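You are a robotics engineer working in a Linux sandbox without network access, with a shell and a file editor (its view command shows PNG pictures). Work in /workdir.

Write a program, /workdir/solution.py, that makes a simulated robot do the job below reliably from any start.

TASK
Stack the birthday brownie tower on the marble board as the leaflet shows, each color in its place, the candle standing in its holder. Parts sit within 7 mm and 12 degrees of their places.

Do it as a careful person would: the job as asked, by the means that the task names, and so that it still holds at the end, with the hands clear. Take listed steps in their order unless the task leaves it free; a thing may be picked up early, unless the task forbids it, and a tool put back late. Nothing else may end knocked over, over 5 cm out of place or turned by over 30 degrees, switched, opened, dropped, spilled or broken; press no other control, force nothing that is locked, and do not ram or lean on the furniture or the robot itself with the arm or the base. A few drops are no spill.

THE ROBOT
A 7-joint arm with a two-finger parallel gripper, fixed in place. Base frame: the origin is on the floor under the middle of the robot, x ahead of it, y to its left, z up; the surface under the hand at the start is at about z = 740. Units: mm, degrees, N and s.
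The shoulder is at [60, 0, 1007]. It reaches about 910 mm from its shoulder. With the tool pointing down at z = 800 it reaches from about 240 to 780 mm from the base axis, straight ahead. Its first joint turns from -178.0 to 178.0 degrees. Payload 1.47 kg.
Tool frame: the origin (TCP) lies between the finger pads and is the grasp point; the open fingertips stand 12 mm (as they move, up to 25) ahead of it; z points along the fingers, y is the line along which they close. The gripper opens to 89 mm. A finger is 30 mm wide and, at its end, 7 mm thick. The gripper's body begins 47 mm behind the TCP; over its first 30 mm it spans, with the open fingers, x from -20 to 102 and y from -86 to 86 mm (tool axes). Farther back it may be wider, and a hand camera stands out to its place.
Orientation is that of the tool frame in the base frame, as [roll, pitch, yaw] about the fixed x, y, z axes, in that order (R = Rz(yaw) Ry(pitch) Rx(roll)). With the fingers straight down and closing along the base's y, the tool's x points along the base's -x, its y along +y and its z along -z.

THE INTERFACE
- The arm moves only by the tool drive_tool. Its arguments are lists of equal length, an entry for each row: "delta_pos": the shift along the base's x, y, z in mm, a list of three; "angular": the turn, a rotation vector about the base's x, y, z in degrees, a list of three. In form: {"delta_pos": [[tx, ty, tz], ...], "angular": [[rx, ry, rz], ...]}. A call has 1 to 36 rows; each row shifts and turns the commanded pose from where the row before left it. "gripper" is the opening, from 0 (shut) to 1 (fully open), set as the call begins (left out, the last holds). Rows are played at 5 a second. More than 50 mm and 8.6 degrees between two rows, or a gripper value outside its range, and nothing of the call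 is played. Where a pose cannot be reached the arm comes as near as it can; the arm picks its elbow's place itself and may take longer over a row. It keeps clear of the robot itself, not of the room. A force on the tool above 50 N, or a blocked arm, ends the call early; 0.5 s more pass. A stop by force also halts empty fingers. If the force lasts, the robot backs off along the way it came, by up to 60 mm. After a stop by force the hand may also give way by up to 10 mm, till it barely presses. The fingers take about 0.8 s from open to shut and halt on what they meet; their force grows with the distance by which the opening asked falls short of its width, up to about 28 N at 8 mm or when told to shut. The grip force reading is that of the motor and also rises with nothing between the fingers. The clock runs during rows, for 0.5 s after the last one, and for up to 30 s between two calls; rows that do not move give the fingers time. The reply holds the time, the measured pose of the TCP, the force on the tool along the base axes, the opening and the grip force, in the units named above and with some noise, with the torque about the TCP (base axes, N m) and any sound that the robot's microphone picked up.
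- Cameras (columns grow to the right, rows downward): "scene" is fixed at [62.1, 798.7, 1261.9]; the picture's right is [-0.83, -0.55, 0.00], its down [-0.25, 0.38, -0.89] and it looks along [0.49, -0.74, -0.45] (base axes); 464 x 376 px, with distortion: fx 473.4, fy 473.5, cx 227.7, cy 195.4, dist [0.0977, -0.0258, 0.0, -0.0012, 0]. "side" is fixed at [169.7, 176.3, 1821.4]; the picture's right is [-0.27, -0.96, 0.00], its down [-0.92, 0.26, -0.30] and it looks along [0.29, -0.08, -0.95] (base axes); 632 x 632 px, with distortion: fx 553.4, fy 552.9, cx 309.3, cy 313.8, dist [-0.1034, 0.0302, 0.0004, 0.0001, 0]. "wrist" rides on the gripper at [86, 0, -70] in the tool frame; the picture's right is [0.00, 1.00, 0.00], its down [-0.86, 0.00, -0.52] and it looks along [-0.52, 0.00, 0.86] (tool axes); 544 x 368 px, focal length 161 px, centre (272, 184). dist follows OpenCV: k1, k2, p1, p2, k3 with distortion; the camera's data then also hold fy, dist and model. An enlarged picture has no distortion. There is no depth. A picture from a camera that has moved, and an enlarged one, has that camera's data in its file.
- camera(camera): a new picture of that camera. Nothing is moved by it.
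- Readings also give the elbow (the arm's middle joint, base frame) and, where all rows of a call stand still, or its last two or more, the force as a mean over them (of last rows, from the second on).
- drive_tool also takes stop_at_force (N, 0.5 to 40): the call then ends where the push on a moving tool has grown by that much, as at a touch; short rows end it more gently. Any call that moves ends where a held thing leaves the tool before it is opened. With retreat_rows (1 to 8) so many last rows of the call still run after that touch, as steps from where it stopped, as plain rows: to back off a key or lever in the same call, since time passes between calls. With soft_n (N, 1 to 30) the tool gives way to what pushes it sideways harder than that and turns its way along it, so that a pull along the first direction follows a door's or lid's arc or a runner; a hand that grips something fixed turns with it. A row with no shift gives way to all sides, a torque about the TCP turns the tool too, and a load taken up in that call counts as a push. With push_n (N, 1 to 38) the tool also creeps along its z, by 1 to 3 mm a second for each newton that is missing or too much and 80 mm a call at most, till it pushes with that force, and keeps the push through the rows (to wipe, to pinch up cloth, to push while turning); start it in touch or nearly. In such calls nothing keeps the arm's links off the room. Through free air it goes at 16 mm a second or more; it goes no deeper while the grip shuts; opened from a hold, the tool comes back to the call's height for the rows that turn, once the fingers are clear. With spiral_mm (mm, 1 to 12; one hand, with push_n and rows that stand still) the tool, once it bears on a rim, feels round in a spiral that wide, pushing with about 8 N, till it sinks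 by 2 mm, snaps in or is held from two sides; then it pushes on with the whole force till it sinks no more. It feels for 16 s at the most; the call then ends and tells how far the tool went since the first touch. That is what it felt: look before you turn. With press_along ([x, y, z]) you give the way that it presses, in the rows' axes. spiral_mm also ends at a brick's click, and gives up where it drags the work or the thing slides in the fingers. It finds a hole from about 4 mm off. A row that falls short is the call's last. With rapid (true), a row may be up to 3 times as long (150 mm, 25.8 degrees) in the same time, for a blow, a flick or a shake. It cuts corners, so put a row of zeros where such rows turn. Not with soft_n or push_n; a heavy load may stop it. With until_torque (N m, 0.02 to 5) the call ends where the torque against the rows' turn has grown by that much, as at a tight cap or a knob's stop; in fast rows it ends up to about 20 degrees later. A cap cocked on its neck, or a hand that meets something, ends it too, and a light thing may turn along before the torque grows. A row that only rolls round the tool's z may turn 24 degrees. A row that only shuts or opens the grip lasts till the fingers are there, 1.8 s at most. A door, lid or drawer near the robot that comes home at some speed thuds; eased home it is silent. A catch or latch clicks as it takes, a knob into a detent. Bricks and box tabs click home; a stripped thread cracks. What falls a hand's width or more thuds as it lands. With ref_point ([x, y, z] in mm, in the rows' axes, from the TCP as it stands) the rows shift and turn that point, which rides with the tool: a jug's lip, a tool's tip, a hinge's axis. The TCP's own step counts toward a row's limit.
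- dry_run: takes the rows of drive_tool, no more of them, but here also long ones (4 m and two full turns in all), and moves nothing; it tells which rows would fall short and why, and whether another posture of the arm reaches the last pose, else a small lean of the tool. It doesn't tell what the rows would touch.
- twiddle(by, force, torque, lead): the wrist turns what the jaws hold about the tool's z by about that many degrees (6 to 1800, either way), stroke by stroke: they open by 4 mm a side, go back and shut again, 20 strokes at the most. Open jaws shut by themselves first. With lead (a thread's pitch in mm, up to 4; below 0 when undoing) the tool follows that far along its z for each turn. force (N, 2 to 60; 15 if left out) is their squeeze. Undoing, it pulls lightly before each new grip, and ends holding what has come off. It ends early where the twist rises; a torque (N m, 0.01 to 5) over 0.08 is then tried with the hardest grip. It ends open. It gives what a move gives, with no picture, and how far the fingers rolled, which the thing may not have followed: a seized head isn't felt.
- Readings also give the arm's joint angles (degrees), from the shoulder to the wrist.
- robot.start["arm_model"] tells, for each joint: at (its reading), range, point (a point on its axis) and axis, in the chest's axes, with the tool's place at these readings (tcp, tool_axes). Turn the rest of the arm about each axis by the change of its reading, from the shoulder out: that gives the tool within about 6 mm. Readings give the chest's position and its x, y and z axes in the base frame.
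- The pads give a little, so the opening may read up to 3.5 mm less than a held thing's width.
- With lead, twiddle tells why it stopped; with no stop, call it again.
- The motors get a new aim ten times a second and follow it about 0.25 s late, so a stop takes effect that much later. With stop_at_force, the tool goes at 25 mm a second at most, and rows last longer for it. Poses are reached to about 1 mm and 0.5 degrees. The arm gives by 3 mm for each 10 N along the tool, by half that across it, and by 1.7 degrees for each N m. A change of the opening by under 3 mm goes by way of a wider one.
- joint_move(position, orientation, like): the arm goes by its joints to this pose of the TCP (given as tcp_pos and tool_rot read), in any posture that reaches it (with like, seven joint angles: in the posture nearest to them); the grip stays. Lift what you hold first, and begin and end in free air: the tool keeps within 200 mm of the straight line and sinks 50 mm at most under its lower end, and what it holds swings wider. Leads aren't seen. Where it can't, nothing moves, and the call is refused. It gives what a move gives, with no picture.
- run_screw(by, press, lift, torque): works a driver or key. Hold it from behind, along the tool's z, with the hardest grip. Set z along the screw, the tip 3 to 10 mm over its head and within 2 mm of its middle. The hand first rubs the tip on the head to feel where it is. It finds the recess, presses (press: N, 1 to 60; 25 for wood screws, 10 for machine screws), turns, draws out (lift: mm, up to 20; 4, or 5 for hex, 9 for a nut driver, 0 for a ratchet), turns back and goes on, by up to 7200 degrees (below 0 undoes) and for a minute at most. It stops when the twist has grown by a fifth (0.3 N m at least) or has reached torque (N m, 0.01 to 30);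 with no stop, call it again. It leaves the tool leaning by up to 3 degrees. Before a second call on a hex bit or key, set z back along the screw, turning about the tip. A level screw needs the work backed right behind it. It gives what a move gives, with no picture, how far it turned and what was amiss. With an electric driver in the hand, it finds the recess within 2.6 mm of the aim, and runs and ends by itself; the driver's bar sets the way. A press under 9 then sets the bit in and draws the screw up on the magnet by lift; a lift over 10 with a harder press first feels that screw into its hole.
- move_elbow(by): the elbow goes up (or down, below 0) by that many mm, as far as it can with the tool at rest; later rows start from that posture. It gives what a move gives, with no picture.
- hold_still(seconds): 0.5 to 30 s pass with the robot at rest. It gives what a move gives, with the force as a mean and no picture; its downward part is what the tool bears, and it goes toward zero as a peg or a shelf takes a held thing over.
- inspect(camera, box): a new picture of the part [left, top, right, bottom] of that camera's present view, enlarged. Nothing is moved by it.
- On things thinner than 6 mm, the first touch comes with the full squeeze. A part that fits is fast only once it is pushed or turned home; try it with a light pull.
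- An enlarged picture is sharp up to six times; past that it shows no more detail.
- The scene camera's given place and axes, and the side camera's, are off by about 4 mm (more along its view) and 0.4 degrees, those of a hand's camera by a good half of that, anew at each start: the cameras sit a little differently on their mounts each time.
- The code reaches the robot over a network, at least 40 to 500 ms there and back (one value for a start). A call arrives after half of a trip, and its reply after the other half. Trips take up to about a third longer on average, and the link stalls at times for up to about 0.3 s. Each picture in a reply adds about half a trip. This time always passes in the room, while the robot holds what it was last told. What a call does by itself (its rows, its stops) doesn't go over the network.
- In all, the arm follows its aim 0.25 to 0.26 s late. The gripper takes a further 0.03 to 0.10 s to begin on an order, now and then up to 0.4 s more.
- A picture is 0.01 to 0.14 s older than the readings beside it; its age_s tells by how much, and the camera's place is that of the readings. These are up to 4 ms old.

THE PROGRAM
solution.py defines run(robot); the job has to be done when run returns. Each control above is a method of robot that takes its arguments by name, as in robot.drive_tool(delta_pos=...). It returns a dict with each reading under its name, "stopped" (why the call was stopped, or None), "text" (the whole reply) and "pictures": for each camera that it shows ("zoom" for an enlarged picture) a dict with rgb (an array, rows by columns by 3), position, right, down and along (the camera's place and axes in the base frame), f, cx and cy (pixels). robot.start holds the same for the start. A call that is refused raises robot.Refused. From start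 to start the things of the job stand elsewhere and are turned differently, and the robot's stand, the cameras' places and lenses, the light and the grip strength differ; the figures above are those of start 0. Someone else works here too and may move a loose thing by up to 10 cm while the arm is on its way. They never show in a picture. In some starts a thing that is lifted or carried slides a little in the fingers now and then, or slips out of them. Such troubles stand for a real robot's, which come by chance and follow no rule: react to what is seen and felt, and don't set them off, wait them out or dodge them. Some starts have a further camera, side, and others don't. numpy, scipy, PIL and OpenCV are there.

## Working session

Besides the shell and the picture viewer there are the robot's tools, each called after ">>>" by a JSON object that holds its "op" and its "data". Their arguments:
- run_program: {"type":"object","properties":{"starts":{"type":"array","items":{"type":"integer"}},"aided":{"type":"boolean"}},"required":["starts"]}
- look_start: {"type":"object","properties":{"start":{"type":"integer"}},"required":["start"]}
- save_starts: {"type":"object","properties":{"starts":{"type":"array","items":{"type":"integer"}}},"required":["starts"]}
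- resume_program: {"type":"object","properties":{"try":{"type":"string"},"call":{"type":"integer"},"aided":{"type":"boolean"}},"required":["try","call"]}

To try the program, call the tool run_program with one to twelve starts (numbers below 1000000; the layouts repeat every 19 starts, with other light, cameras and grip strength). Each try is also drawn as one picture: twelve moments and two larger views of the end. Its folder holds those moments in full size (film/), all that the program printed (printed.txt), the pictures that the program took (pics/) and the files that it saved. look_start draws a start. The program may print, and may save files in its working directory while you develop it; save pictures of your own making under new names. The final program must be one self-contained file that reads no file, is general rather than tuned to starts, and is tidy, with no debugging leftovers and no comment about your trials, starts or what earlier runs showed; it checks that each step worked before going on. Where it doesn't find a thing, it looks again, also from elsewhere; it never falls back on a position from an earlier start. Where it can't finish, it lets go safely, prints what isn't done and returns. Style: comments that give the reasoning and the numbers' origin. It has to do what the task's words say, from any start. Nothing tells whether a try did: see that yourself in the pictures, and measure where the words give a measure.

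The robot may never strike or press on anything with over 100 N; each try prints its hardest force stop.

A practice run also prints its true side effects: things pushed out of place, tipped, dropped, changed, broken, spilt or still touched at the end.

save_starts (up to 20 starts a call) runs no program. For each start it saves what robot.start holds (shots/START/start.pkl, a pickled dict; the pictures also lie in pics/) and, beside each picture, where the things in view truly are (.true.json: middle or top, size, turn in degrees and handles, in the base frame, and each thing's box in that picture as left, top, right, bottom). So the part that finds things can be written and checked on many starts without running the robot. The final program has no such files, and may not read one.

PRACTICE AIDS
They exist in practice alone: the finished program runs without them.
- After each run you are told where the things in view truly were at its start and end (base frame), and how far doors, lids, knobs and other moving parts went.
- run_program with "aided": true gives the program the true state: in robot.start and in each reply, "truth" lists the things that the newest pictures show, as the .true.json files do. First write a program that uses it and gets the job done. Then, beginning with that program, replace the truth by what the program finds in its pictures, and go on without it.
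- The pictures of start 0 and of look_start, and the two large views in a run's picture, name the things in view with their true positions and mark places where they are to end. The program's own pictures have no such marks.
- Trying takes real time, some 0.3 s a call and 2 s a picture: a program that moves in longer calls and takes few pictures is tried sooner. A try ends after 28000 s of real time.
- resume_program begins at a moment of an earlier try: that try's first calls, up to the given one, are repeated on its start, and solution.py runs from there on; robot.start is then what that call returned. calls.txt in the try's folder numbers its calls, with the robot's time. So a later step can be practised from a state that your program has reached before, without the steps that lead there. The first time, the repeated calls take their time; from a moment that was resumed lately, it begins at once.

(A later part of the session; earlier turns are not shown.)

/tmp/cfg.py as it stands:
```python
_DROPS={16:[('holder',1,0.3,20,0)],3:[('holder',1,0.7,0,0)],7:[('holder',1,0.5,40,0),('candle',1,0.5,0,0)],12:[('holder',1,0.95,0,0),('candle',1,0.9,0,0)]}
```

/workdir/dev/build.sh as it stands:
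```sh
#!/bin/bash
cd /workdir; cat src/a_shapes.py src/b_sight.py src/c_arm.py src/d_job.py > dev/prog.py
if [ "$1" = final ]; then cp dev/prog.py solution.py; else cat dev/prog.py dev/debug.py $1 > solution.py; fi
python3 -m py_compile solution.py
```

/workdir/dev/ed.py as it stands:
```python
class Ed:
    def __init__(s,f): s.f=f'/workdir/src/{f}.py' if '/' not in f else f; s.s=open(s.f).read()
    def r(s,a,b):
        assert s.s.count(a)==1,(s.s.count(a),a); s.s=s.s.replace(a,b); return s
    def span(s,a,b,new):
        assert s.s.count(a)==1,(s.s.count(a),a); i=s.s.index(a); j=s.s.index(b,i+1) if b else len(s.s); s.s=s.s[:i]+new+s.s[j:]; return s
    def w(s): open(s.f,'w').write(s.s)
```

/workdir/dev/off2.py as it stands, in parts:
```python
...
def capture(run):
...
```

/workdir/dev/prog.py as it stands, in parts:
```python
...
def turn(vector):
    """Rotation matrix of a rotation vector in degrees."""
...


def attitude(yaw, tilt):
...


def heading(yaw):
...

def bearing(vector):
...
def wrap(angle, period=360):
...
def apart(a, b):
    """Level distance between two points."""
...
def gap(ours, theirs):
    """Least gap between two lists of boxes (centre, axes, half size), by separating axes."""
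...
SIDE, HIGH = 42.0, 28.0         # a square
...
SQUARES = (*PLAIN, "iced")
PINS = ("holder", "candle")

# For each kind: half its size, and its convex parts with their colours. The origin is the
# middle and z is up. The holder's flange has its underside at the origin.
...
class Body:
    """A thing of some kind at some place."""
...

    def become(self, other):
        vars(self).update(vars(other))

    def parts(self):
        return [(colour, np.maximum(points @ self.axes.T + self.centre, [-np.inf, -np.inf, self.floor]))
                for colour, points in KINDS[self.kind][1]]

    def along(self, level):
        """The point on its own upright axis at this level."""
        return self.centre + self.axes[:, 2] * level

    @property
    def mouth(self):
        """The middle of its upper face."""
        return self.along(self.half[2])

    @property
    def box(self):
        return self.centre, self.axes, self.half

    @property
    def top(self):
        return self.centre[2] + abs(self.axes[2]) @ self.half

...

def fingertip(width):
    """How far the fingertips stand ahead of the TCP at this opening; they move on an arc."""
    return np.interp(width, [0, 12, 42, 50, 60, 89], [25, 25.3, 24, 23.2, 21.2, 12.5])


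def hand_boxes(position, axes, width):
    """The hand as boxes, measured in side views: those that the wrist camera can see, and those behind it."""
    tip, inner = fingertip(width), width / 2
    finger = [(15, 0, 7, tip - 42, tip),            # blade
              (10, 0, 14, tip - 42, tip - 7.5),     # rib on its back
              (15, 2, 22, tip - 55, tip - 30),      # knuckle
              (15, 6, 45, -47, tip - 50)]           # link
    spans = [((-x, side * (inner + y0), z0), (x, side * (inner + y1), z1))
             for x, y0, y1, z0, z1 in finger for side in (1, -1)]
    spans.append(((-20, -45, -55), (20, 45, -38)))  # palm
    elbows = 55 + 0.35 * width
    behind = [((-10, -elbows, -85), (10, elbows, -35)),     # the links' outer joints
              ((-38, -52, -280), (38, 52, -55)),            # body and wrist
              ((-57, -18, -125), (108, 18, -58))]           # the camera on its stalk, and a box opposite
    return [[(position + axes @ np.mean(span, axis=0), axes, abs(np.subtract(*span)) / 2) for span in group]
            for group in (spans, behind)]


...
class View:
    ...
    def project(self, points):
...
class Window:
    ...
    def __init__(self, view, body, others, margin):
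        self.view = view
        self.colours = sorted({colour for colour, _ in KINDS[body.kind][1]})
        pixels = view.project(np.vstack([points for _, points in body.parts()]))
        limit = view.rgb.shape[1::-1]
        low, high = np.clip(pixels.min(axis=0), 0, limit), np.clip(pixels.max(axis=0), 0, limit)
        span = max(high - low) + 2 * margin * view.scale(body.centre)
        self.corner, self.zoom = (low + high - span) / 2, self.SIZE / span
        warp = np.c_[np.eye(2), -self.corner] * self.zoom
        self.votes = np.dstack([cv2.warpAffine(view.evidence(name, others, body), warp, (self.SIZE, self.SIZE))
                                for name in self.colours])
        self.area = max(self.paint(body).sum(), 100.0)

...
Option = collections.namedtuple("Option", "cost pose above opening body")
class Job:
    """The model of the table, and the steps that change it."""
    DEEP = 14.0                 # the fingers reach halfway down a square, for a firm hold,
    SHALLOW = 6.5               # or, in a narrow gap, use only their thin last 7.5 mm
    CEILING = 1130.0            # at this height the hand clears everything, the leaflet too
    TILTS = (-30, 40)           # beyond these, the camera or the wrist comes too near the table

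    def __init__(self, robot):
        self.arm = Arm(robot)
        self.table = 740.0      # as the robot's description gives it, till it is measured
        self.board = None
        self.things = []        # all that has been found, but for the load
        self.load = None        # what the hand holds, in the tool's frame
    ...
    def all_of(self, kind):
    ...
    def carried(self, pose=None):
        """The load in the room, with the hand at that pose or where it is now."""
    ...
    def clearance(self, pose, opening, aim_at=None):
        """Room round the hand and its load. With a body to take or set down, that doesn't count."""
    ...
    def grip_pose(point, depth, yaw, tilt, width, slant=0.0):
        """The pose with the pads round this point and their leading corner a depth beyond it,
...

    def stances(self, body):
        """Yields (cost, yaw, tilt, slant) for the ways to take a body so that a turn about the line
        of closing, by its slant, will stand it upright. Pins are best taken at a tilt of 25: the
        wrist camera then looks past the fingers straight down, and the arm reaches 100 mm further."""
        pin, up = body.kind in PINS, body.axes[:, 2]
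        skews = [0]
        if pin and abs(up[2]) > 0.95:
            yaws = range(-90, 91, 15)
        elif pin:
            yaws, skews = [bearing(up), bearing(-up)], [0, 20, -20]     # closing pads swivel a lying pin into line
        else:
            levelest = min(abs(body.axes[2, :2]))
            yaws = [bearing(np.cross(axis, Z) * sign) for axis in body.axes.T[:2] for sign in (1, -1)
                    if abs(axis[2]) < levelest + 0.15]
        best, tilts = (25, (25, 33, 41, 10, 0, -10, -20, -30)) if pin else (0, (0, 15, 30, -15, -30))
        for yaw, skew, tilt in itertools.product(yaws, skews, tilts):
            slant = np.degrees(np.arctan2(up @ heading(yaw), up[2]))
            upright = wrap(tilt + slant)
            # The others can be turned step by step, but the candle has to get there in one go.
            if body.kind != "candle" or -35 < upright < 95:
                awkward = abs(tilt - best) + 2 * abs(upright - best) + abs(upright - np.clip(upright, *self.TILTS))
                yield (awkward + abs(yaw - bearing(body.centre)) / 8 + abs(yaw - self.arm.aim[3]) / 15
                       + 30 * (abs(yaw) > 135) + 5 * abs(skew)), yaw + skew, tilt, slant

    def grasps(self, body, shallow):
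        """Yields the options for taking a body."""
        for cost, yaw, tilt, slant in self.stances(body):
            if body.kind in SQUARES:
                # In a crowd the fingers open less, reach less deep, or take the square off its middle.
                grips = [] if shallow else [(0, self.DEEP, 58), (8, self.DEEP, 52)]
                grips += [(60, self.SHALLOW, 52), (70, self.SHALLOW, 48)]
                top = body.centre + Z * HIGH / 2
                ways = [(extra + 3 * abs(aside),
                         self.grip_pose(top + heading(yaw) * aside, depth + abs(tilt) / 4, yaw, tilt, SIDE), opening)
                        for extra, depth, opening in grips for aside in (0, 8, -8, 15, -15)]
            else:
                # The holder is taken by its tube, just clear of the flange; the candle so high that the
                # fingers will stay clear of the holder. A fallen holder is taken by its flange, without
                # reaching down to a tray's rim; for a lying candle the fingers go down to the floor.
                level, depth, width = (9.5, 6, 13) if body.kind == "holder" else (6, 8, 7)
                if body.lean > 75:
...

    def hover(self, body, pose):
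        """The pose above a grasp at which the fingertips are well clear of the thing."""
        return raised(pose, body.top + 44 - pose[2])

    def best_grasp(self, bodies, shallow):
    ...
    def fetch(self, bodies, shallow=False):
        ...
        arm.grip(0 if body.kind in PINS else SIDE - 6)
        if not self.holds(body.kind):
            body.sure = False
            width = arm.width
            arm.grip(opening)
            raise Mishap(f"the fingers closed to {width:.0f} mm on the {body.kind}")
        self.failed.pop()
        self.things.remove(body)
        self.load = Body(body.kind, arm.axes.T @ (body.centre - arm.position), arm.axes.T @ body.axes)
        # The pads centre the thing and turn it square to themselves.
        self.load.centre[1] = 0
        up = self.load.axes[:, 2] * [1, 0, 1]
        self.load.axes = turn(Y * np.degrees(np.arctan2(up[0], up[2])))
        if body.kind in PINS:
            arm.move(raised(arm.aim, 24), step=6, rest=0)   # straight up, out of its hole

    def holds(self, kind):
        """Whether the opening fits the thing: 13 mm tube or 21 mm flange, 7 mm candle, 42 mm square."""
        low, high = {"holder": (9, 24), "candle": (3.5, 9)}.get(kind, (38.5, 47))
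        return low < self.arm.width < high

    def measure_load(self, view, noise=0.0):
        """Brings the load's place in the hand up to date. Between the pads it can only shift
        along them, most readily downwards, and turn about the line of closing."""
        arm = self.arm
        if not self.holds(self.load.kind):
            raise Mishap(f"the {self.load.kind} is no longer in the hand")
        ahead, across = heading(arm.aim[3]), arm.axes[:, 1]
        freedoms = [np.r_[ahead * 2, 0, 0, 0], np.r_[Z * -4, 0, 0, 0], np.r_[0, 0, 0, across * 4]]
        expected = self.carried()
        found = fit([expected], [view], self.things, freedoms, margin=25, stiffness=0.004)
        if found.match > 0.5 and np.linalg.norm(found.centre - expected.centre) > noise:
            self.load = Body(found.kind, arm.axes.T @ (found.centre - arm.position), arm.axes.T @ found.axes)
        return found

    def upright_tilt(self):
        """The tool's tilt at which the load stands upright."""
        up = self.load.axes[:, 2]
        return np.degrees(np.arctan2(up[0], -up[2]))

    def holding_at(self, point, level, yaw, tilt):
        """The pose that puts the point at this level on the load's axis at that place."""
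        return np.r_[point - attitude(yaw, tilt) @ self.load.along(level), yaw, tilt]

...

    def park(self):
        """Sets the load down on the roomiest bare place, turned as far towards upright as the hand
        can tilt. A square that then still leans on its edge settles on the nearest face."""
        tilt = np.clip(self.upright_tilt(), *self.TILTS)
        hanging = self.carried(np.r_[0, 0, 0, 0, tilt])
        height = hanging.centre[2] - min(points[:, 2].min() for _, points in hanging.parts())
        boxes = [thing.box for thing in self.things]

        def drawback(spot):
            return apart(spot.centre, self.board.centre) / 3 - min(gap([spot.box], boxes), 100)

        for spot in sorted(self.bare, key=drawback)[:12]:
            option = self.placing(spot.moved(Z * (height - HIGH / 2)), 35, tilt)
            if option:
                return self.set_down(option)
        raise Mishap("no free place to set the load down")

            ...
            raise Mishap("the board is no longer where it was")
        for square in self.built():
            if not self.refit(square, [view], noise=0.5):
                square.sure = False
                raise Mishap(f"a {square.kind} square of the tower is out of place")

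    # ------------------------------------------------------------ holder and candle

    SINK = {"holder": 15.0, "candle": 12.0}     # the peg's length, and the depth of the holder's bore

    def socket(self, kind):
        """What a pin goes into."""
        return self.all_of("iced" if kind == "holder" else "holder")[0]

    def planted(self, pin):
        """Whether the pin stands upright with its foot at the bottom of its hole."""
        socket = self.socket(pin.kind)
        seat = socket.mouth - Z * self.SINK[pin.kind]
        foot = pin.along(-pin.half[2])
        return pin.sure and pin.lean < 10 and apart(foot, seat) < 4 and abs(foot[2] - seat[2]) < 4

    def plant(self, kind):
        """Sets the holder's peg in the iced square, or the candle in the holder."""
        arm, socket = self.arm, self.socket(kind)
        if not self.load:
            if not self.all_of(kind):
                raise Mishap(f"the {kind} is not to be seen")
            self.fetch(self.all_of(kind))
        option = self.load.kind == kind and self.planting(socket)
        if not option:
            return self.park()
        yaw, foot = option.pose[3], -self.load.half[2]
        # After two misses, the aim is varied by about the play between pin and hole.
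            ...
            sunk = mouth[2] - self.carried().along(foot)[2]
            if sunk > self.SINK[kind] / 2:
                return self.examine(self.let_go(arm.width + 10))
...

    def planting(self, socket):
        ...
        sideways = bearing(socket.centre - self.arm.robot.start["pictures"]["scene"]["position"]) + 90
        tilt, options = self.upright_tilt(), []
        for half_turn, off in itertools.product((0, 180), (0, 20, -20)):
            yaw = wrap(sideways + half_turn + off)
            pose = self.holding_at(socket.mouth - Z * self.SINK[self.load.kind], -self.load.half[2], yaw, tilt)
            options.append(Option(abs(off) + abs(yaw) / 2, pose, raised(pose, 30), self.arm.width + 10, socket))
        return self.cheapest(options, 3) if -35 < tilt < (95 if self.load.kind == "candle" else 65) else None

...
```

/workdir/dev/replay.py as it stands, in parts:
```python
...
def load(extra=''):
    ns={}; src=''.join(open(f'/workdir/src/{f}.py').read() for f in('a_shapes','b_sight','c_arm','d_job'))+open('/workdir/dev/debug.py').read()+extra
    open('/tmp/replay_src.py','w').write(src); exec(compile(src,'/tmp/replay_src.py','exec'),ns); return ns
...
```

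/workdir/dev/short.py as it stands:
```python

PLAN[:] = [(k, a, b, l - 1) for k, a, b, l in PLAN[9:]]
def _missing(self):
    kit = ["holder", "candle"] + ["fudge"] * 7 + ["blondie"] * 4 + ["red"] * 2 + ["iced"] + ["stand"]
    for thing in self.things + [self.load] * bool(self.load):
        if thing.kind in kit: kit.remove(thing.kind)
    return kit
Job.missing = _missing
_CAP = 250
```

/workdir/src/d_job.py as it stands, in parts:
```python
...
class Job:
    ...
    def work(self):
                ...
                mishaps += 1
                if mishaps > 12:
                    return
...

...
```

```bash
cd /workdir; cp dev/prog.py dev/good5_pre.py; cat > /tmp/p2.py <<'E'
import sys; sys.path.insert(0,'dev')
from ed import Ed
a=Ed('a_shapes')
a.r('''    def become(self, other):''','''    def relative(self, position, axes):
        """The body in the frame of a tool at that place."""
        return Body(self.kind, axes.T @ (self.centre - position), axes.T @ self.axes)

    def become(self, other):''')
a.r('''    def along(self, level):''','''    @property
    def points(self):
        return np.vstack([points for _, points in self.parts()])

    def along(self, level):''')
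a.r('''PINS = ("holder", "candle")
''','''PINS = ("holder", "candle")
SINK = {"holder": 15.0, "candle": 12.0}         # the peg's length, and the depth of the holder's bore
''')
a.r('''def hand_boxes(''','''def upright_tilt(load):
    """The tool's tilt at which a load, given in the tool's frame, stands upright."""
    up = load.axes[:, 2]
    return np.degrees(np.arctan2(up[0], -up[2]))


def planting_depth(load):
    """How deep a pin that is held like this goes into its hole before the pads are in the way. It is 0
    unless the pin lies square to the pads, and the hand can right it without meeting the tower."""
    foot, up = load.along(-load.half[2]), load.axes[:, 2]
    clear = min(([x, 0, fingertip(12)] - foot) @ up for x in (-15, 15))
    return min(clear, SINK[load.kind]) if abs(up[1]) < ASKEW and -35 < upright_tilt(load) < 100 else 0


def hand_boxes(''')
a.r('''def fingertip(width):''','''# ---------------------------------------------------------------- the hand

ASKEW = 0.4     # the sine of the angle up to which closing pads surely swivel a thing into line


def fingertip(width):''')
a.w()
Ed('b_sight').r("view.project(np.vstack([points for _, points in body.parts()]))","view.project(body.points)").w()

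d=Ed('d_job')
d.span('''    def stances(self, body):''','''    def hover(self, body, pose):''','''    def stances(self, body):
        """Yields (cost, yaw, tilt, slant) for the ways to take a body so that a turn about the line
        of closing, by its slant, will stand it upright. Pins are best taken at a tilt of 25: the
        wrist camera then looks past the fingers straight down, and the arm reaches 100 mm further."""
        pin, up = body.kind in PINS, body.axes[:, 2]
        if pin:
            yaws = range(-90, 91, 15) if up[2] > 0.95 else [bearing(up), bearing(-up)]
        else:
            levelest = min(abs(body.axes[2, :2]))
            yaws = [bearing(np.cross(axis, Z) * sign) for axis in body.axes.T[:2] for sign in (1, -1)
                    if abs(axis[2]) < levelest + 0.15]
        best, tilts = (25, (25, 33, 41, 10, 0, -10, -20, -30)) if pin else (0, (0, 15, 30, -15, -30))
        for yaw, tilt in itertools.product(yaws, tilts):
            slant = np.degrees(np.arctan2(up @ heading(yaw), up[2]))
            upright = wrap(tilt + slant)
            awkward = abs(tilt - best) + 2 * abs(upright - best) + abs(upright - np.clip(upright, *self.TILTS))
            yield awkward, yaw, tilt, slant

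    def square_grips(self, square, shallow):
        """Yields (cost, pose, opening). In a crowd the fingers open less, reach less deep, or take
        the square off its middle."""
        reaches = [] if shallow else [(0, self.DEEP, 58), (8, self.DEEP, 52)]
        reaches += [(60, self.SHALLOW, 52), (70, self.SHALLOW, 48)]
        for cost, yaw, tilt, _ in self.stances(square):
            for (extra, depth, opening), aside in itertools.product(reaches, (0, 8, -8, 15, -15)):
                point = square.centre + Z * HIGH / 2 + heading(yaw) * aside
                yield cost + extra + 3 * abs(aside), self.grip_pose(point, depth + abs(tilt) / 4, yaw, tilt, SIDE), opening

    def pin_grips(self, pin):
        """Yields (cost, pose, opening). The holder is taken by its tube, just clear of the flange;
        the candle so high that the fingers will stay clear of the holder."""
        level, depth, width = (9.5, 6, 13) if pin.kind == "holder" else (6, 8, 7)
        for cost, yaw, tilt, slant in self.stances(pin):
            pose = self.grip_pose(pin.along(level), depth, yaw, tilt, width, slant)
            yield from ((cost, pose, 34), (cost + 15, pose, width + 9))

    def fallen_grips(self, pin):
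        """Yields (cost, pose, opening) for a pin that has fallen over. The pads bite as far past the
        holder's flange or the candle's axis as the floor allows: best across the pin, at a pinch askew."""
        level, width, widest = (1.25, 21, 90) if pin.kind == "holder" else (12, 7, 40)
        point, up, outward = pin.along(level), pin.axes[:, 2], bearing(pin.centre)
        offsets = pin.points - point
        for skew, tilt in itertools.product(range(0, 360, 20), (-30, -15, 0, 15, 30, 41)):
            yaw = outward + wrap(bearing(up) + skew - outward)
            axes = attitude(yaw, tilt)
            askew = abs(wrap(skew, 180)) * np.hypot(*up[:2])
            span = 2 * abs(offsets @ axes[:, 1]).max()
            turning = abs(upright_tilt(pin.relative(point, axes))) / 2
            for aside, (room, most) in itertools.product((0, 5, -5, 10, -10, 12, -12), ((13, 5), (6, 2.5))):
                lower_corner = 15 * abs(axes[2, 0]) + aside * axes[2, 0]
                bite = min(most, (offsets[:, 2].min() + lower_corner + 0.3) / axes[2, 2])
                if bite > 1.8 and askew <= widest:
                    position = point - axes @ [aside, 0, fingertip(width) - bite]
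                    yield askew + turning + 2 * abs(aside) - 10 * bite - 2 * room, np.r_[position, yaw, tilt], span + room

    def grasps(self, body, shallow):
        """Yields the options for taking a body."""
        if body.kind in SQUARES:
            grips = self.square_grips(body, shallow)
        else:
            grips = self.fallen_grips(body) if body.lean > 75 else self.pin_grips(body)
        for cost, pose, opening in grips:
            # Little turning is better than much, and near things go before far ones.
            yaw = pose[3]
            cost += abs(yaw - bearing(body.centre)) / 8 + abs(yaw - self.arm.aim[3]) / 15 + 30 * (abs(yaw) > 135)
            cost += apart(body.centre, self.board.centre) / 30
            # A grasp that has failed gives way to others, and so does one that serves only to move a pin elsewhere.
            cost += 40 * sum(abs(pose - failed).max() < 12 for failed in self.failed)
            if body.kind in PINS and planting_depth(body.relative(pose[:3], attitude(*pose[3:]))) < self.PLANTED + 1.5:
                cost += 150
            yield Option(cost, pose, self.hover(body, pose), opening, body)

''')
d.r('''    CEILING = 1130.0 ''','''    PLANTED = 9.0               # a pin that is let go this deep in its hole sinks the rest by itself
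    CEILING = 1130.0 ''')
d.r('''        self.load = Body(body.kind, arm.axes.T @ (body.centre - arm.position), arm.axes.T @ body.axes)
''','''        self.load = body.relative(arm.position, arm.axes)
''')
d.r('''        up = self.load.axes[:, 2] * [1, 0, 1]
        self.load.axes = turn(Y * np.degrees(np.arctan2(up[0], up[2])))
''','''        if abs(self.load.axes[1, 2]) < ASKEW:
            self.load.axes = turn(Y * (180 - upright_tilt(self.load)))
''')
d.r('''        """Whether the opening fits the thing: 13 mm tube or 21 mm flange, 7 mm candle, 42 mm square."""
        low, high = {"holder": (9, 24),''','''        """Whether the opening fits the thing: a holder is 13 to 30 mm across, the candle 7, a square 42."""
        low, high = {"holder": (9, 32),''')
d.r('''            self.load = Body(found.kind, arm.axes.T @ (found.centre - arm.position), arm.axes.T @ found.axes)
''','''            self.load = found.relative(arm.position, arm.axes)
''')
d.span('''    def upright_tilt(self):''','''    def holding_at(''','')
d.span('''    def park(self):''','''        boxes = [thing.box for thing in self.things]

        def drawback''','''    def park(self):
        """Sets the load down on a roomy bare place, turned as far towards upright as the hand can tilt.
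        A square that then still leans on its edge settles on the nearest face. The candle is laid flat."""
        tilt = upright_tilt(self.load)
        tilt = np.clip(wrap(tilt - 90, 180) if self.load.kind == "candle" else tilt, *self.TILTS)
        hanging = self.carried(np.r_[0, 0, 0, 0, tilt])
        tips = [attitude(0, tilt) @ [x, 0, fingertip(self.arm.width)] for x in (-15, 15)]
        height = hanging.centre[2] - np.vstack([hanging.points, *tips])[:, 2].min()
''')
d.r('''            return apart(spot.centre, self.board.centre) / 3 - min(gap([spot.box], boxes), 100)
''','''            far = max(0, np.hypot(*spot.centre[:2]) - 620)      # nearer than that, the hand can lean any way
            return far + apart(spot.centre, self.board.centre) / 3 - min(gap([spot.box], boxes), 100)
''')
d.r('''    SINK = {"holder": 15.0, "candle": 12.0}     # the peg's length, and the depth of the holder's bore

''','')
d.r("if sunk > self.SINK[kind] / 2:","if sunk > planting_depth(self.load) / 2:")
d.r('''        tilt, options = self.upright_tilt(), []
''','''        depth, options = planting_depth(self.load), []
''')
d.r('''socket.mouth - Z * self.SINK[self.load.kind], -self.load.half[2], yaw, tilt)''','''socket.mouth - Z * depth, -self.load.half[2], yaw, upright_tilt(self.load))''')
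d.r("(0, 180), (0, 20, -20))","(0, 180), (0, 20, -20, 40, -40))")
d.r('''if -35 < tilt < (95 if self.load.kind == "candle" else 65) else None''','''if depth > self.PLANTED else None''')
d.s=d.s.replace('self.upright_tilt()','upright_tilt(self.load)').replace('self.SINK','SINK')
d.w()
Ed('dev/debug.py').r('self.upright_tilt()','upright_tilt(self.load)').w()
E
python3 /tmp/p2.py && dev/build.sh && awk 'length>120{print FILENAME":"FNR": "length}' src/*.py; for r in 026_start166 026_start170; do python3 dev/replay.py $r | tail -2; done
cat > dev/fg.py <<'E'
"""offline: which grasp would be chosen for the fallen pin at the end of a recorded run"""
import sys; sys.path.insert(0,'/workdir/dev')
import numpy as np, off2, replay, time
N=replay.load()
for run in sys.argv[1:]:
    ns,job,V,F=off2.capture(run)
    J=N['Job'].__new__(N['Job']); J.__dict__.update(job.__dict__)
    def conv(b):
        n=N['Body'](b.kind,b.centre,b.axes,b.floor); n.sure=b.sure; return n
    J.things=[conv(b) for b in job.things]; J.board=J.all_of('board')[0]; J.load=None; J.failed=[]
    A=N['Arm'].__new__(N['Arm']); A.__dict__.update(job.arm.__dict__); J.arm=A; A.aim=A.HOME.copy()
    A.can_reach=lambda t: all(np.linalg.norm(p[:3]-N['attitude'](*p[3:])[:,2]*250-[60,0,1007])<725 for p in t)
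    for b in J.things:
        if b.kind in N['PINS'] and b.lean>20:
            t=time.time()
            try:
                o=J.best_grasp([b],False); L=b.relative(o.pose[:3],N['attitude'](*o.pose[3:]))
                print(run,b.kind,b.centre.round(),'up',round(N['bearing'](b.axes[:,2])),'pose',o.pose.round(),'open',round(o.opening),'room',round(J.clearance(o.pose,o.opening,b),1),'load',L.centre.round(1),'U',round(N['upright_tilt'](L)),'depth',round(N['planting_depth'](L),1),f'{time.time()-t:.1f}s')
            except Exception as e: print(run,b.kind,b.centre.round(),repr(e))
E
python3 dev/fg.py 027_start149 027_start117 027_start26 027_start126 2>&1 | grep -v "^Looking\|^Not done\|^calls"
```

```text
src/d_job.py:378: 123
src/d_job.py:405: 122
The tower stands, with holder and candle.
calls 379 t 538 cpu 11
The tower stands, with holder and candle.
calls 373 t 499 cpu 14
027_start149 holder [771. -54. 751.] up -51 pose [772. -55. 771. -91.   0.] open 40 room 5.6 load [-0.9  0.7 19.5] U 117 depth 0 0.2s
027_start117 holder [ 694. -209.  750.] up 1 pose [ 695. -209.  769.    1.    0.] open 33 room 8.4 load [-1.2  0.  19.5] U 109 depth 0 0.1s
027_start26 holder [723. -93. 751.] up 130 pose [721. -92. 773. -10.  30.] open 40 room 5.0 load [-9.   0.7 20. ] U -87 depth 0 0.2s
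027_start126 holder [601. -54. 769.] up -172 pose [596. -63. 788.  68.   0.] open 43 room 8.4 load [10.6  1.  19.5] U -127 depth 0 0.3s
```

```bash
cd /workdir; cat > /tmp/p3.py <<'E'
import sys; sys.path.insert(0,'dev')
from ed import Ed
d=Ed('d_job')
d.r('''                yield cost + extra + 3 * abs(aside), self.grip_pose(point, depth + abs(tilt) / 4, yaw, tilt, SIDE), opening
''','''                pose = self.grip_pose(point, depth + abs(tilt) / 4, yaw, tilt, SIDE)
                yield cost + extra + 3 * abs(aside), pose, opening
''')
d.r('''                    position = point - axes @ [aside, 0, fingertip(width) - bite]
                    yield askew + turning + 2 * abs(aside) - 10 * bite - 2 * room, np.r_[position, yaw, tilt], span + room
''','''                    pose = np.r_[point - axes @ [aside, 0, fingertip(width) - bite], yaw, tilt]
                    yield askew + turning + 2 * abs(aside) - 10 * bite - 2 * room, pose, span + room
''')
d.w()
E
python3 /tmp/p3.py; sed -i 's/if mishaps > 12:/if mishaps > self.PATIENCE:/; s/^    CEILING = 1130.0 /    PATIENCE = 12               # so many mishaps, and it gives up\n    CEILING = 1130.0 /' src/d_job.py
echo 'Job.PATIENCE = 6' >> /tmp/cfg.py
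dev/build.sh "dev/short.py dev/drop.py /tmp/cfg.py"; python3 dev/replay.py 026_start166 | tail -2
```

```text
The tower stands, with holder and candle.
calls 379 t 538 cpu 13
```

>>> {"op": "run_program", "data": {"starts": [149,117,26,126], "aided": true}}

```text
start 149: the program ran to its end; ended at 677 s after 397 calls; force stops 0; side effects: none; picture: runs/028_start149/film.png
truly, at the start (base frame, mm): marble board middle [585.0, -5.0, 749.0], turned -80.0 degrees; fudge brownie middle [538.0, 287.0, 758.0], turned -105.0 degrees; blondie middle [667.0, -360.0, 758.0], turned -84.0 degrees; blondie middle [572.0, 429.0, 758.0], turned -102.0 degrees; blondie middle [584.0, -295.0, 758.0], turned -87.0 degrees; blondie middle [594.0, 198.0, 758.0], turned -107.0 degrees; fudge brownie middle [652.0, -215.0, 758.0], turned -81.0 degrees; fudge brownie middle [629.0, 340.0, 758.0], turned -102.0 degrees; fudge brownie middle [591.0, -368.0, 758.0], turned -84.0 degrees; fudge brownie middle [555.0, 358.0, 758.0], turned -100.0 degrees; red velvet square middle [598.0, -440.0, 758.0], turned -84.0 degrees; fudge brownie middle [612.0, 269.0, 758.0], turned -99.0 degrees; fudge brownie middle [659.0, -287.0, 758.0], turned -87.0 degrees; red velvet square middle [577.0, -222.0, 758.0], turned -84.0 degrees; iced square middle [521.0, 216.0, 758.0], turned -104.0 degrees; candle holder middle [789.0, -101.0, 762.0], turned -103.0 degrees
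truly, at the end (base frame, mm): marble board middle [585.0, -5.0, 749.0], turned -80.0 degrees; fudge brownie middle [538.0, 287.0, 758.0], turned -105.0 degrees; blondie middle [667.0, -360.0, 758.0], turned -84.0 degrees; blondie middle [572.0, 429.0, 758.0], turned -102.0 degrees; blondie middle [584.0, -295.0, 758.0], turned -87.0 degrees; blondie middle [594.0, 198.0, 758.0], turned -107.0 degrees; fudge brownie middle [608.0, 28.0, 772.0], turned -80.0 degrees; fudge brownie middle [629.0, 340.0, 758.0], turned -102.0 degrees; fudge brownie middle [591.0, -368.0, 758.0], turned -84.0 degrees; fudge brownie middle [555.0, 358.0, 758.0], turned -100.0 degrees; red velvet square middle [552.0, 22.0, 772.0], turned -80.0 degrees; fudge brownie middle [562.0, -38.0, 772.0], turned -80.0 degrees; fudge brownie middle [659.0, -287.0, 758.0], turned -87.0 degrees; red velvet square middle [619.0, -29.0, 772.0], turned -170.0 degrees; iced square middle [585.0, -5.0, 800.0], turned -80.0 degrees; candle holder middle [399.0, -173.0, 751.0], turned -81.0 degrees
Looking again (Mishap): test drop
Looking again (Mishap): the iced is no longer where it was
Looking again (Mishap): the iced is no longer where it was
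Looking again (Mishap): the iced is no longer where it was
Looking again (Mishap): the iced is no longer where it was
Looking again (Mishap): the iced is no longer where it was
Looking again (Mishap): the iced is no longer where it was
Not done: iced square at (0, 0) of layer 2; holder; candle
off: 0.1 1.3 0.1 3.9 0.0 258.4/tilt109
calls 396 t 676 cpu 68

start 117: the program ran to its end; ended at 466 s after 261 calls; force stops 0; side effects: none; picture: runs/028_start117/film.png
truly, at the start (base frame, mm): marble board middle [618.0, 16.0, 749.0], turned -88.0 degrees; fudge brownie middle [537.0, 274.0, 758.0], turned -73.0 degrees; blondie middle [578.0, -333.0, 758.0], turned -68.0 degrees; blondie middle [491.0, 412.0, 758.0], turned -70.0 degrees; blondie middle [480.0, -294.0, 758.0], turned -70.0 degrees; blondie middle [632.0, 228.0, 758.0], turned -75.0 degrees; fudge brownie middle [522.0, -198.0, 758.0], turned -65.0 degrees; fudge brownie middle [586.0, 367.0, 758.0], turned -70.0 degrees; fudge brownie middle [507.0, -362.0, 758.0], turned -68.0 degrees; fudge brownie middle [514.0, 343.0, 758.0], turned -68.0 degrees; red velvet square middle [535.0, -430.0, 758.0], turned -67.0 degrees; fudge brownie middle [609.0, 298.0, 758.0], turned -67.0 degrees; fudge brownie middle [550.0, -266.0, 758.0], turned -71.0 degrees; red velvet square middle [452.0, -227.0, 758.0], turned -67.0 degrees; iced square middle [560.0, 204.0, 758.0], turned -72.0 degrees; candle holder middle [834.0, -130.0, 762.0], turned -95.0 degrees
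truly, at the end (base frame, mm): marble board middle [618.0, 16.0, 749.0], turned -88.0 degrees; fudge brownie middle [590.0, -14.0, 772.0], turned -88.0 degrees; blondie middle [578.0, -333.0, 758.0], turned -68.0 degrees; blondie middle [491.0, 412.0, 758.0], turned -70.0 degrees; blondie middle [480.0, -294.0, 758.0], turned -70.0 degrees; blondie middle [632.0, 228.0, 758.0], turned -75.0 degrees; fudge brownie middle [522.0, -198.0, 758.0], turned -65.0 degrees; fudge brownie middle [586.0, 367.0, 758.0], turned -70.0 degrees; fudge brownie middle [507.0, -362.0, 758.0], turned -68.0 degrees; fudge brownie middle [514.0, 343.0, 758.0], turned -68.0 degrees; red velvet square middle [585.0, 42.0, 772.0], turned -88.0 degrees; fudge brownie middle [645.0, 47.0, 772.0], turned -87.0 degrees; fudge brownie middle [550.0, -266.0, 758.0], turned -71.0 degrees; red velvet square middle [647.0, -12.0, 772.0], turned 2.0 degrees; iced square middle [616.0, 18.0, 800.0], turned -89.0 degrees; candle holder middle [617.0, 17.0, 814.0], turned -172.0 degrees
Looking again (Mishap): test drop
The tower stands, with holder and candle.
off: 1.6 0.7 0.7 3.8 2.8 1.4
calls 260 t 466 cpu 14

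start 26: the program ran to its end; ended at 544 s after 297 calls; force stops 0; side effects: none; picture: runs/028_start26/film.png
truly, at the start (base frame, mm): marble board middle [607.0, -2.0, 749.0], turned -95.0 degrees; fudge brownie middle [528.0, 266.0, 758.0], turned -82.0 degrees; blondie middle [637.0, -365.0, 758.0], turned -75.0 degrees; blondie middle [506.0, 411.0, 758.0], turned -79.0 degrees; blondie middle [545.0, -314.0, 758.0], turned -78.0 degrees; blondie middle [614.0, 206.0, 758.0], turned -85.0 degrees; fudge brownie middle [601.0, -224.0, 758.0], turned -73.0 degrees; fudge brownie middle [592.0, 350.0, 758.0], turned -79.0 degrees; fudge brownie middle [564.0, -384.0, 758.0], turned -75.0 degrees; fudge brownie middle [517.0, 338.0, 758.0], turned -78.0 degrees; red velvet square middle [582.0, -455.0, 758.0], turned -75.0 degrees; fudge brownie middle [603.0, 278.0, 758.0], turned -76.0 degrees; fudge brownie middle [619.0, -295.0, 758.0], turned -78.0 degrees; red velvet square middle [527.0, -243.0, 758.0], turned -75.0 degrees; iced square middle [539.0, 194.0, 758.0], turned -81.0 degrees; candle holder middle [769.0, -113.0, 762.0], turned -99.0 degrees
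truly, at the end (base frame, mm): marble board middle [607.0, -2.0, 749.0], turned -95.0 degrees; fudge brownie middle [528.0, 266.0, 758.0], turned -82.0 degrees; blondie middle [637.0, -365.0, 758.0], turned -75.0 degrees; blondie middle [506.0, 411.0, 758.0], turned -79.0 degrees; blondie middle [545.0, -314.0, 758.0], turned -78.0 degrees; blondie middle [614.0, 206.0, 758.0], turned -85.0 degrees; fudge brownie middle [577.0, -29.0, 772.0], turned -95.0 degrees; fudge brownie middle [592.0, 350.0, 758.0], turned -79.0 degrees; fudge brownie middle [564.0, -384.0, 758.0], turned -75.0 degrees; fudge brownie middle [517.0, 338.0, 758.0], turned -78.0 degrees; red velvet square middle [581.0, 32.0, 772.0], turned -95.0 degrees; fudge brownie middle [637.0, 23.0, 772.0], turned -94.0 degrees; fudge brownie middle [619.0, -295.0, 758.0], turned -78.0 degrees; red velvet square middle [633.0, -33.0, 772.0], turned -5.0 degrees; iced square middle [607.0, -2.0, 800.0], turned -95.0 degrees; candle holder middle [378.0, 179.0, 749.0], turned 60.0 degrees
Looking again (Mishap): test drop
Looking again (Mishap): the iced is no longer where it was
Looking again (Mishap): the arm fell short of its goal
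Looking again (Mishap): the arm fell short of its goal
Looking again (Mishap): stopped in row 12: the arm was blocked (forearm on something outside); the commanded pose is now the measured one
Looking again (Mishap): stopped in row 12: the arm was blocked (forearm on something outside); the commanded pose is now the measured one
Looking again (Mishap): stopped in row 12: the arm was blocked; the commanded pose is now the measured one
Not done: holder; candle
off: 1.3 0.2 1.4 3.1 0.0 299.0/tilt56
calls 296 t 543 cpu 27

start 126: the program ran to its end; ended at 528 s after 302 calls; force stops 0; side effects: none; picture: runs/028_start126/film.png
truly, at the start (base frame, mm): marble board middle [629.0, 18.0, 749.0], turned -88.0 degrees; fudge brownie middle [612.0, 271.0, 758.0], turned -73.0 degrees; blondie middle [530.0, -357.0, 758.0], turned -110.0 degrees; blondie middle [566.0, 410.0, 758.0], turned -70.0 degrees; blondie middle [483.0, -262.0, 758.0], turned -112.0 degrees; blondie middle [707.0, 226.0, 758.0], turned -75.0 degrees; fudge brownie middle [579.0, -220.0, 758.0], turned -107.0 degrees; fudge brownie middle [661.0, 364.0, 758.0], turned -70.0 degrees; fudge brownie middle [458.0, -331.0, 758.0], turned -110.0 degrees; fudge brownie middle [589.0, 340.0, 758.0], turned -68.0 degrees; red velvet square middle [433.0, -400.0, 758.0], turned -109.0 degrees; fudge brownie middle [684.0, 295.0, 758.0], turned -67.0 degrees; fudge brownie middle [555.0, -288.0, 758.0], turned -113.0 degrees; red velvet square middle [508.0, -194.0, 758.0], turned -109.0 degrees; iced square middle [635.0, 202.0, 758.0], turned -72.0 degrees; candle holder middle [767.0, -167.0, 762.0], turned -73.0 degrees
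truly, at the end (base frame, mm): marble board middle [629.0, 18.0, 749.0], turned -88.0 degrees; fudge brownie middle [612.0, 271.0, 758.0], turned -73.0 degrees; blondie middle [530.0, -357.0, 758.0], turned -110.0 degrees; blondie middle [566.0, 410.0, 758.0], turned -70.0 degrees; blondie middle [483.0, -262.0, 758.0], turned -112.0 degrees; blondie middle [707.0, 226.0, 758.0], turned -75.0 degrees; fudge brownie middle [600.0, -11.0, 772.0], turned -89.0 degrees; fudge brownie middle [661.0, 364.0, 758.0], turned -70.0 degrees; fudge brownie middle [458.0, -331.0, 758.0], turned -110.0 degrees; fudge brownie middle [589.0, 340.0, 758.0], turned -68.0 degrees; red velvet square middle [601.0, 50.0, 772.0], turned -89.0 degrees; fudge brownie middle [657.0, 48.0, 772.0], turned -89.0 degrees; fudge brownie middle [555.0, -288.0, 758.0], turned -113.0 degrees; red velvet square middle [659.0, -10.0, 772.0], turned -179.0 degrees; iced square middle [628.0, 17.0, 800.0], turned -88.0 degrees; candle holder middle [628.0, 16.0, 814.0], turned 174.0 degrees
Looking again (Mishap): test drop
Looking again (Mishap): test drop
The tower stands, with holder and candle.
off: 0.7 0.7 1.6 4.7 1.4 2.2
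calls 301 t 527 cpu 19
```

```bash
cd /workdir; for r in 26; do echo == $r; sed -n '/## DROP/,$p' runs/028_start$r/trace.txt | grep -v 'fit survey\|fit refit [frb]\|fit board_stays\|find_leaflet\|withdraw\|go_home\|check_tower\|\] survey\|-31, \|fit search' | head -75 | cut -c1-210; done
```

```text
== 26
[129 t=220] ## DROP holder [686.2, -59.3, 859.1]
[129 t=220] !! plant test drop
[131 t=222]    j drive_tool [429, 3, 1019] [180, 0, 0] [16, -22, -13, 129, -6, 72, 6]
[132 t=226]    j joint_move [430, 0, 1020] [-180, 0, 0] [1, -21, -1, 129, 0, 72, 0]
[143 t=246]    fit refit stand [764.6, -141.3, 751.2] yaw 78.7 lean 0.0 m 0.84 s 0.94 d [-0.8, 1.5, 0.0] 
[143 t=246]    j drive_tool [558, -3, 940] [180, -22, 0] [1, -5, -1, 136, 0, 27, 0]
[145 t=250]    fit refit iced [606.1, -3.2, 800.2] yaw -4.1 lean 0.0 m 0.85 s 0.47 d [-0.2, -0.5, 0.0] err [-0.9, -1.2, 0.2] 0.9 tilt 0
[145 t=250] plant holder
[145 t=250] fetch
[145 t=250] examine holder
[146 t=250]    j drive_tool [732, -54, 847] [180, 15, -78] [-8, 56, -3, 53, 17, 78, 64]
[149 t=255]    j drive_tool [718, -37, 849] [180, 0, -3] [-5, 44, 3, 72, -3, 64, 1]
[152 t=260]    j drive_tool [732, -24, 847] [-180, 15, 72] [-2, 55, 9, 55, -22, 78, -62]
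[154 t=264]    fit examine holder [725.6, -38.8, 745.0] yaw 0.1 lean 18.6 m 0.76 s 0.99 d [-3.4, -0.8, 4.9] err [-4.4, -3.8, -6.0] -29.9 tilt 112
[154 t=264]    fit examine holder [730.0, -35.6, 751.4] yaw 33.1 lean 112.8 m 0.92 s 1.09 d [4.4, 3.2, 11.2] err [0.0, -0.6, 0.4] 3.1 tilt 112
[155 t=264]    j drive_tool [733, -36, 811] [-180, -15, 19] [-14, 41, 12, 90, -2, 36, -23]
[157 t=270]    fit refit holder [730.1, -35.5, 751.4] yaw 32.7 lean 112.8 m 0.92 s 0.99 d [0.1, 0.1, 0.0] err [0.1, -0.5, 0.4] 2.7 tilt 112
[159 t=272]    j drive_tool [734, -35, 771] [-180, -15, 18] [-13, 45, 11, 90, -3, 32, -22]
[162 t=278]   -> [733.8, -35.0, 795.7] [735.36, -34.23, 797.22, 18.26, 15.0] w 20.7 load [-8.54, 0.0, 18.45] -99.02
[162 t=278] park
[163 t=278]    j drive_tool [396, 179, 803] [-180, 30, -4] [6, 20, 15, 122, 9, 67, 21]
[165 t=283]    fit measure_load holder [379.1, 180.3, 791.6] yaw 175.1 lean 74.5 m 0.91 s 0.91 d [-0.5, 0.0, 0.7] err [-0.9, -0.7, 0.6] -22.9 tilt 70
[166 t=285] line_up [380.0, 180.0, 785.54] 0 1.0
[166 t=285]   -> [395.9, 178.3, 796.5] [396.57, 178.62, 797.25, -4.75, -30.0] w 20.7 load [-8.54, 0.0, 18.45] -99.02
[166 t=285] lower 28.0
[166 t=285]    j drive_tool [394, 178, 770] [-180, 30, -4] [7, 24, 15, 123, 8, 62, 21]
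[167 t=288]   -> [394.5, 178.5, 769.5] [396.57, 178.62, 769.5, -4.75, -30.0] w 20.7 load [-8.54, 0.0, 18.45] -99.02
[167 t=288] let_go 47.0
[169 t=292] examine holder
[170 t=292]    j drive_tool [389, 168, 861] [-180, 15, -50] [6, -6, 14, 142, 20, 51, 56]
[173 t=295]    j drive_tool [367, 176, 862] [180, 0, 25] [14, -13, 16, 149, 5, 44, 0]
[176 t=300]    j drive_tool [374, 195, 861] [-180, 15, 100] [20, -5, 18, 140, -15, 53, -52]
[178 t=304]    fit examine holder [372.6, 176.1, 744.7] yaw 7.6 lean 19.5 m 0.80 s 0.99 d [-5.4, -3.7, 4.6] err [-5.4, -3.9, -6.3] -34.4 tilt 110
[178 t=304]    fit examine holder [377.2, 179.4, 750.4] yaw 31.4 lean 111.3 m 0.91 s 1.08 d [4.7, 3.3, 10.3] err [-0.8, -0.6, -0.6] -10.6 tilt 110
[178 t=304] plant holder
[178 t=304] fetch
[179 t=304]    j drive_tool [369, 165, 812] [-180, 15, -123] [10, -11, 20, 162, 36, 18, 120]
[181 t=314]    fit refit holder [378.1, 180.3, 750.4] yaw 31.1 lean 111.3 m 0.93 s 0.96 d [0.9, 0.9, 0.0] err [0.1, 0.3, -0.6] -10.9 tilt 110
[183 t=316]    j drive_tool [369, 166, 768] [-180, 15, -123] [13, 1, 20, 160, 48, 8, 109]
[187 t=324]   -> [368.2, 166.0, 792.9] [369.03, 167.0, 792.6, -122.92, -15.0] w 21.4 load [-11.61, 0.0, 21.99] 97.63
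[188 t=324]    j drive_tool [559, -14, 851] [3, -82, -170] [-121, -116, 117, 136, 45, -95, 92]
[190 t=332]    fit refit iced [604.9, -4.2, 800.2] yaw -4.8 lean 0.0 m 0.87 s 0.19 d [-1.2, -1.0, 0.0] err [-2.1, -2.2, 0.2] 0.2 tilt 0
[190 t=332] !! plant the iced is no longer where it was
[192 t=336]    j drive_tool [556, -11, 898] [-3, -86, -166] [-119, -116, 108, 145, 34, -95, 102]
[196 t=342]    j drive_tool [556, -8, 937] [-3, -86, -166] [-119, -116, 100, 148, 28, -95, 107]
[201 t=348]    j drive_tool [558, -7, 957] [0, -86, -170] [-118, -115, 95, 150, 23, -95, 110]
[203 t=351]    j joint_move [430, 0, 1020] [180, 0, 0] [0, -21, 0, 129, 0, 72, 0]
[214 t=374]    fit refit stand [765.4, -142.1, 751.2] yaw 80.8 lean 0.0 m 0.87 s 0.90 d [-0.1, 0.6, 0.0] 
[218 t=387] examine iced
[219 t=387]    j drive_tool [611, -21, 903] [-180, 15, -75] [3, 24, -12, 97, 20, 68, 58]
[222 t=397]    j drive_tool [596, -3, 905] [180, 0, 0] [4, 16, -4, 108, 1, 57, -1]
[225 t=402]    j drive_tool [611, 11, 904] [180, 15, 74] [3, 23, 4, 97, -17, 67, -60]
[227 t=406]    fit examine iced [606.4, -2.8, 799.3] yaw -4.6 lean 1.9 m 0.90 s 0.68 d [0.4, 0.8, -0.9] err [-0.6, -0.8, -0.7] 0.4 tilt 0
[227 t=406]    fit examine iced [606.2, -3.1, 799.1] yaw -4.3 lean 2.3 m 0.91 s 0.69 d [-0.2, -0.3, -0.2] err [-0.8, -1.1, -0.9] 0.7 tilt 0
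[227 t=406]    fit examine iced [607.0, -2.5, 799.0] yaw -5.0 lean 0.0 m 0.89 s 0.67 d [0.6, 0.2, -0.3] err [0.0, -0.5, -1.0] 0.0 tilt 0
[227 t=406]    j drive_tool [560, -2, 939] [-180, -22, 0] [-2, -5, 2, 136, 1, 27, -1]
[229 t=411]    fit refit iced [606.6, -3.0, 799.0] yaw -4.7 lean 0.0 m 0.84 s 0.48 d [-0.4, -0.4, 0.0] err [-0.4, -1.0, -1.0] 0.3 tilt 0
[229 t=411] plant holder
[230 t=411]    j drive_tool [559, -11, 885] [-7, -89, -162] [118, -68, -134, 148, -38, -80, -47]
[230 t=411]    STOP stopped in row 12: the arm was blocked (forearm on something outside); the commanded pose is now the measured one
[232 t=418] !! plant stopped in row 12: the arm was blocked (forearm on something outside); the commanded pose is now the measured one
[234 t=421]    j drive_tool [430, 0, 1019] [-180, 0, 0] [-17, -22, 14, 129, 6, 72, -5]
[235 t=425]    j joint_move [430, 0, 1020] [-180, 0, 0] [0, -21, 0, 129, 0, 72, 0]
[246 t=445]    fit refit stand [765.5, -141.7, 751.2] yaw 80.7 lean 0.0 m 0.87 s 0.90 d [0.0, 1.1, 0.0] 
[246 t=445]    j drive_tool [557, -2, 937] [180, -22, 0] [0, -5, 0, 136, 0, 27, 0]
[248 t=449]    fit refit iced [606.6, -2.6, 799.0] yaw -4.8 lean 0.0 m 0.84 s 0.48 d [-0.0, 0.3, 0.0] err [-0.4, -0.6, -1.0] 0.2 tilt 0
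[248 t=449] plant holder
[249 t=449]    j drive_tool [556, -9, 870] [5, -89, -174] [119, -69, -137, 147, -40, -81, -47]
[249 t=449]    STOP stopped in row 12: the arm was blocked (forearm on something outside); the commanded pose is now the measured one
[251 t=455] !! plant stopped in row 12: the arm was blocked (forearm on something outside); the commanded pose is now the measured one
[253 t=458]    j drive_tool [431, -1, 1020] [180, 0, 0] [-19, -22, 17, 129, 6, 72, -6]
[254 t=463]    j joint_move [430, 0, 1020] [180, 0, 0] [0, -21, 0, 129, 0, 72, 0]
[265 t=482]    fit refit stand [765.2, -141.8, 751.2] yaw 80.6 lean 0.0 m 0.87 s 0.90 d [-0.2, 0.9, 0.0] 
[265 t=482]    j drive_tool [559, -4, 938] [180, -22, 0] [0, -5, -1, 136, 0, 27, -1]
[267 t=486]    fit refit iced [606.3, -3.1, 799.0] yaw -4.2 lean 0.0 m 0.84 s 0.47 d [-0.3, -0.1, 0.0] err [-0.7, -1.1, -1.0] 0.8 tilt 0
```

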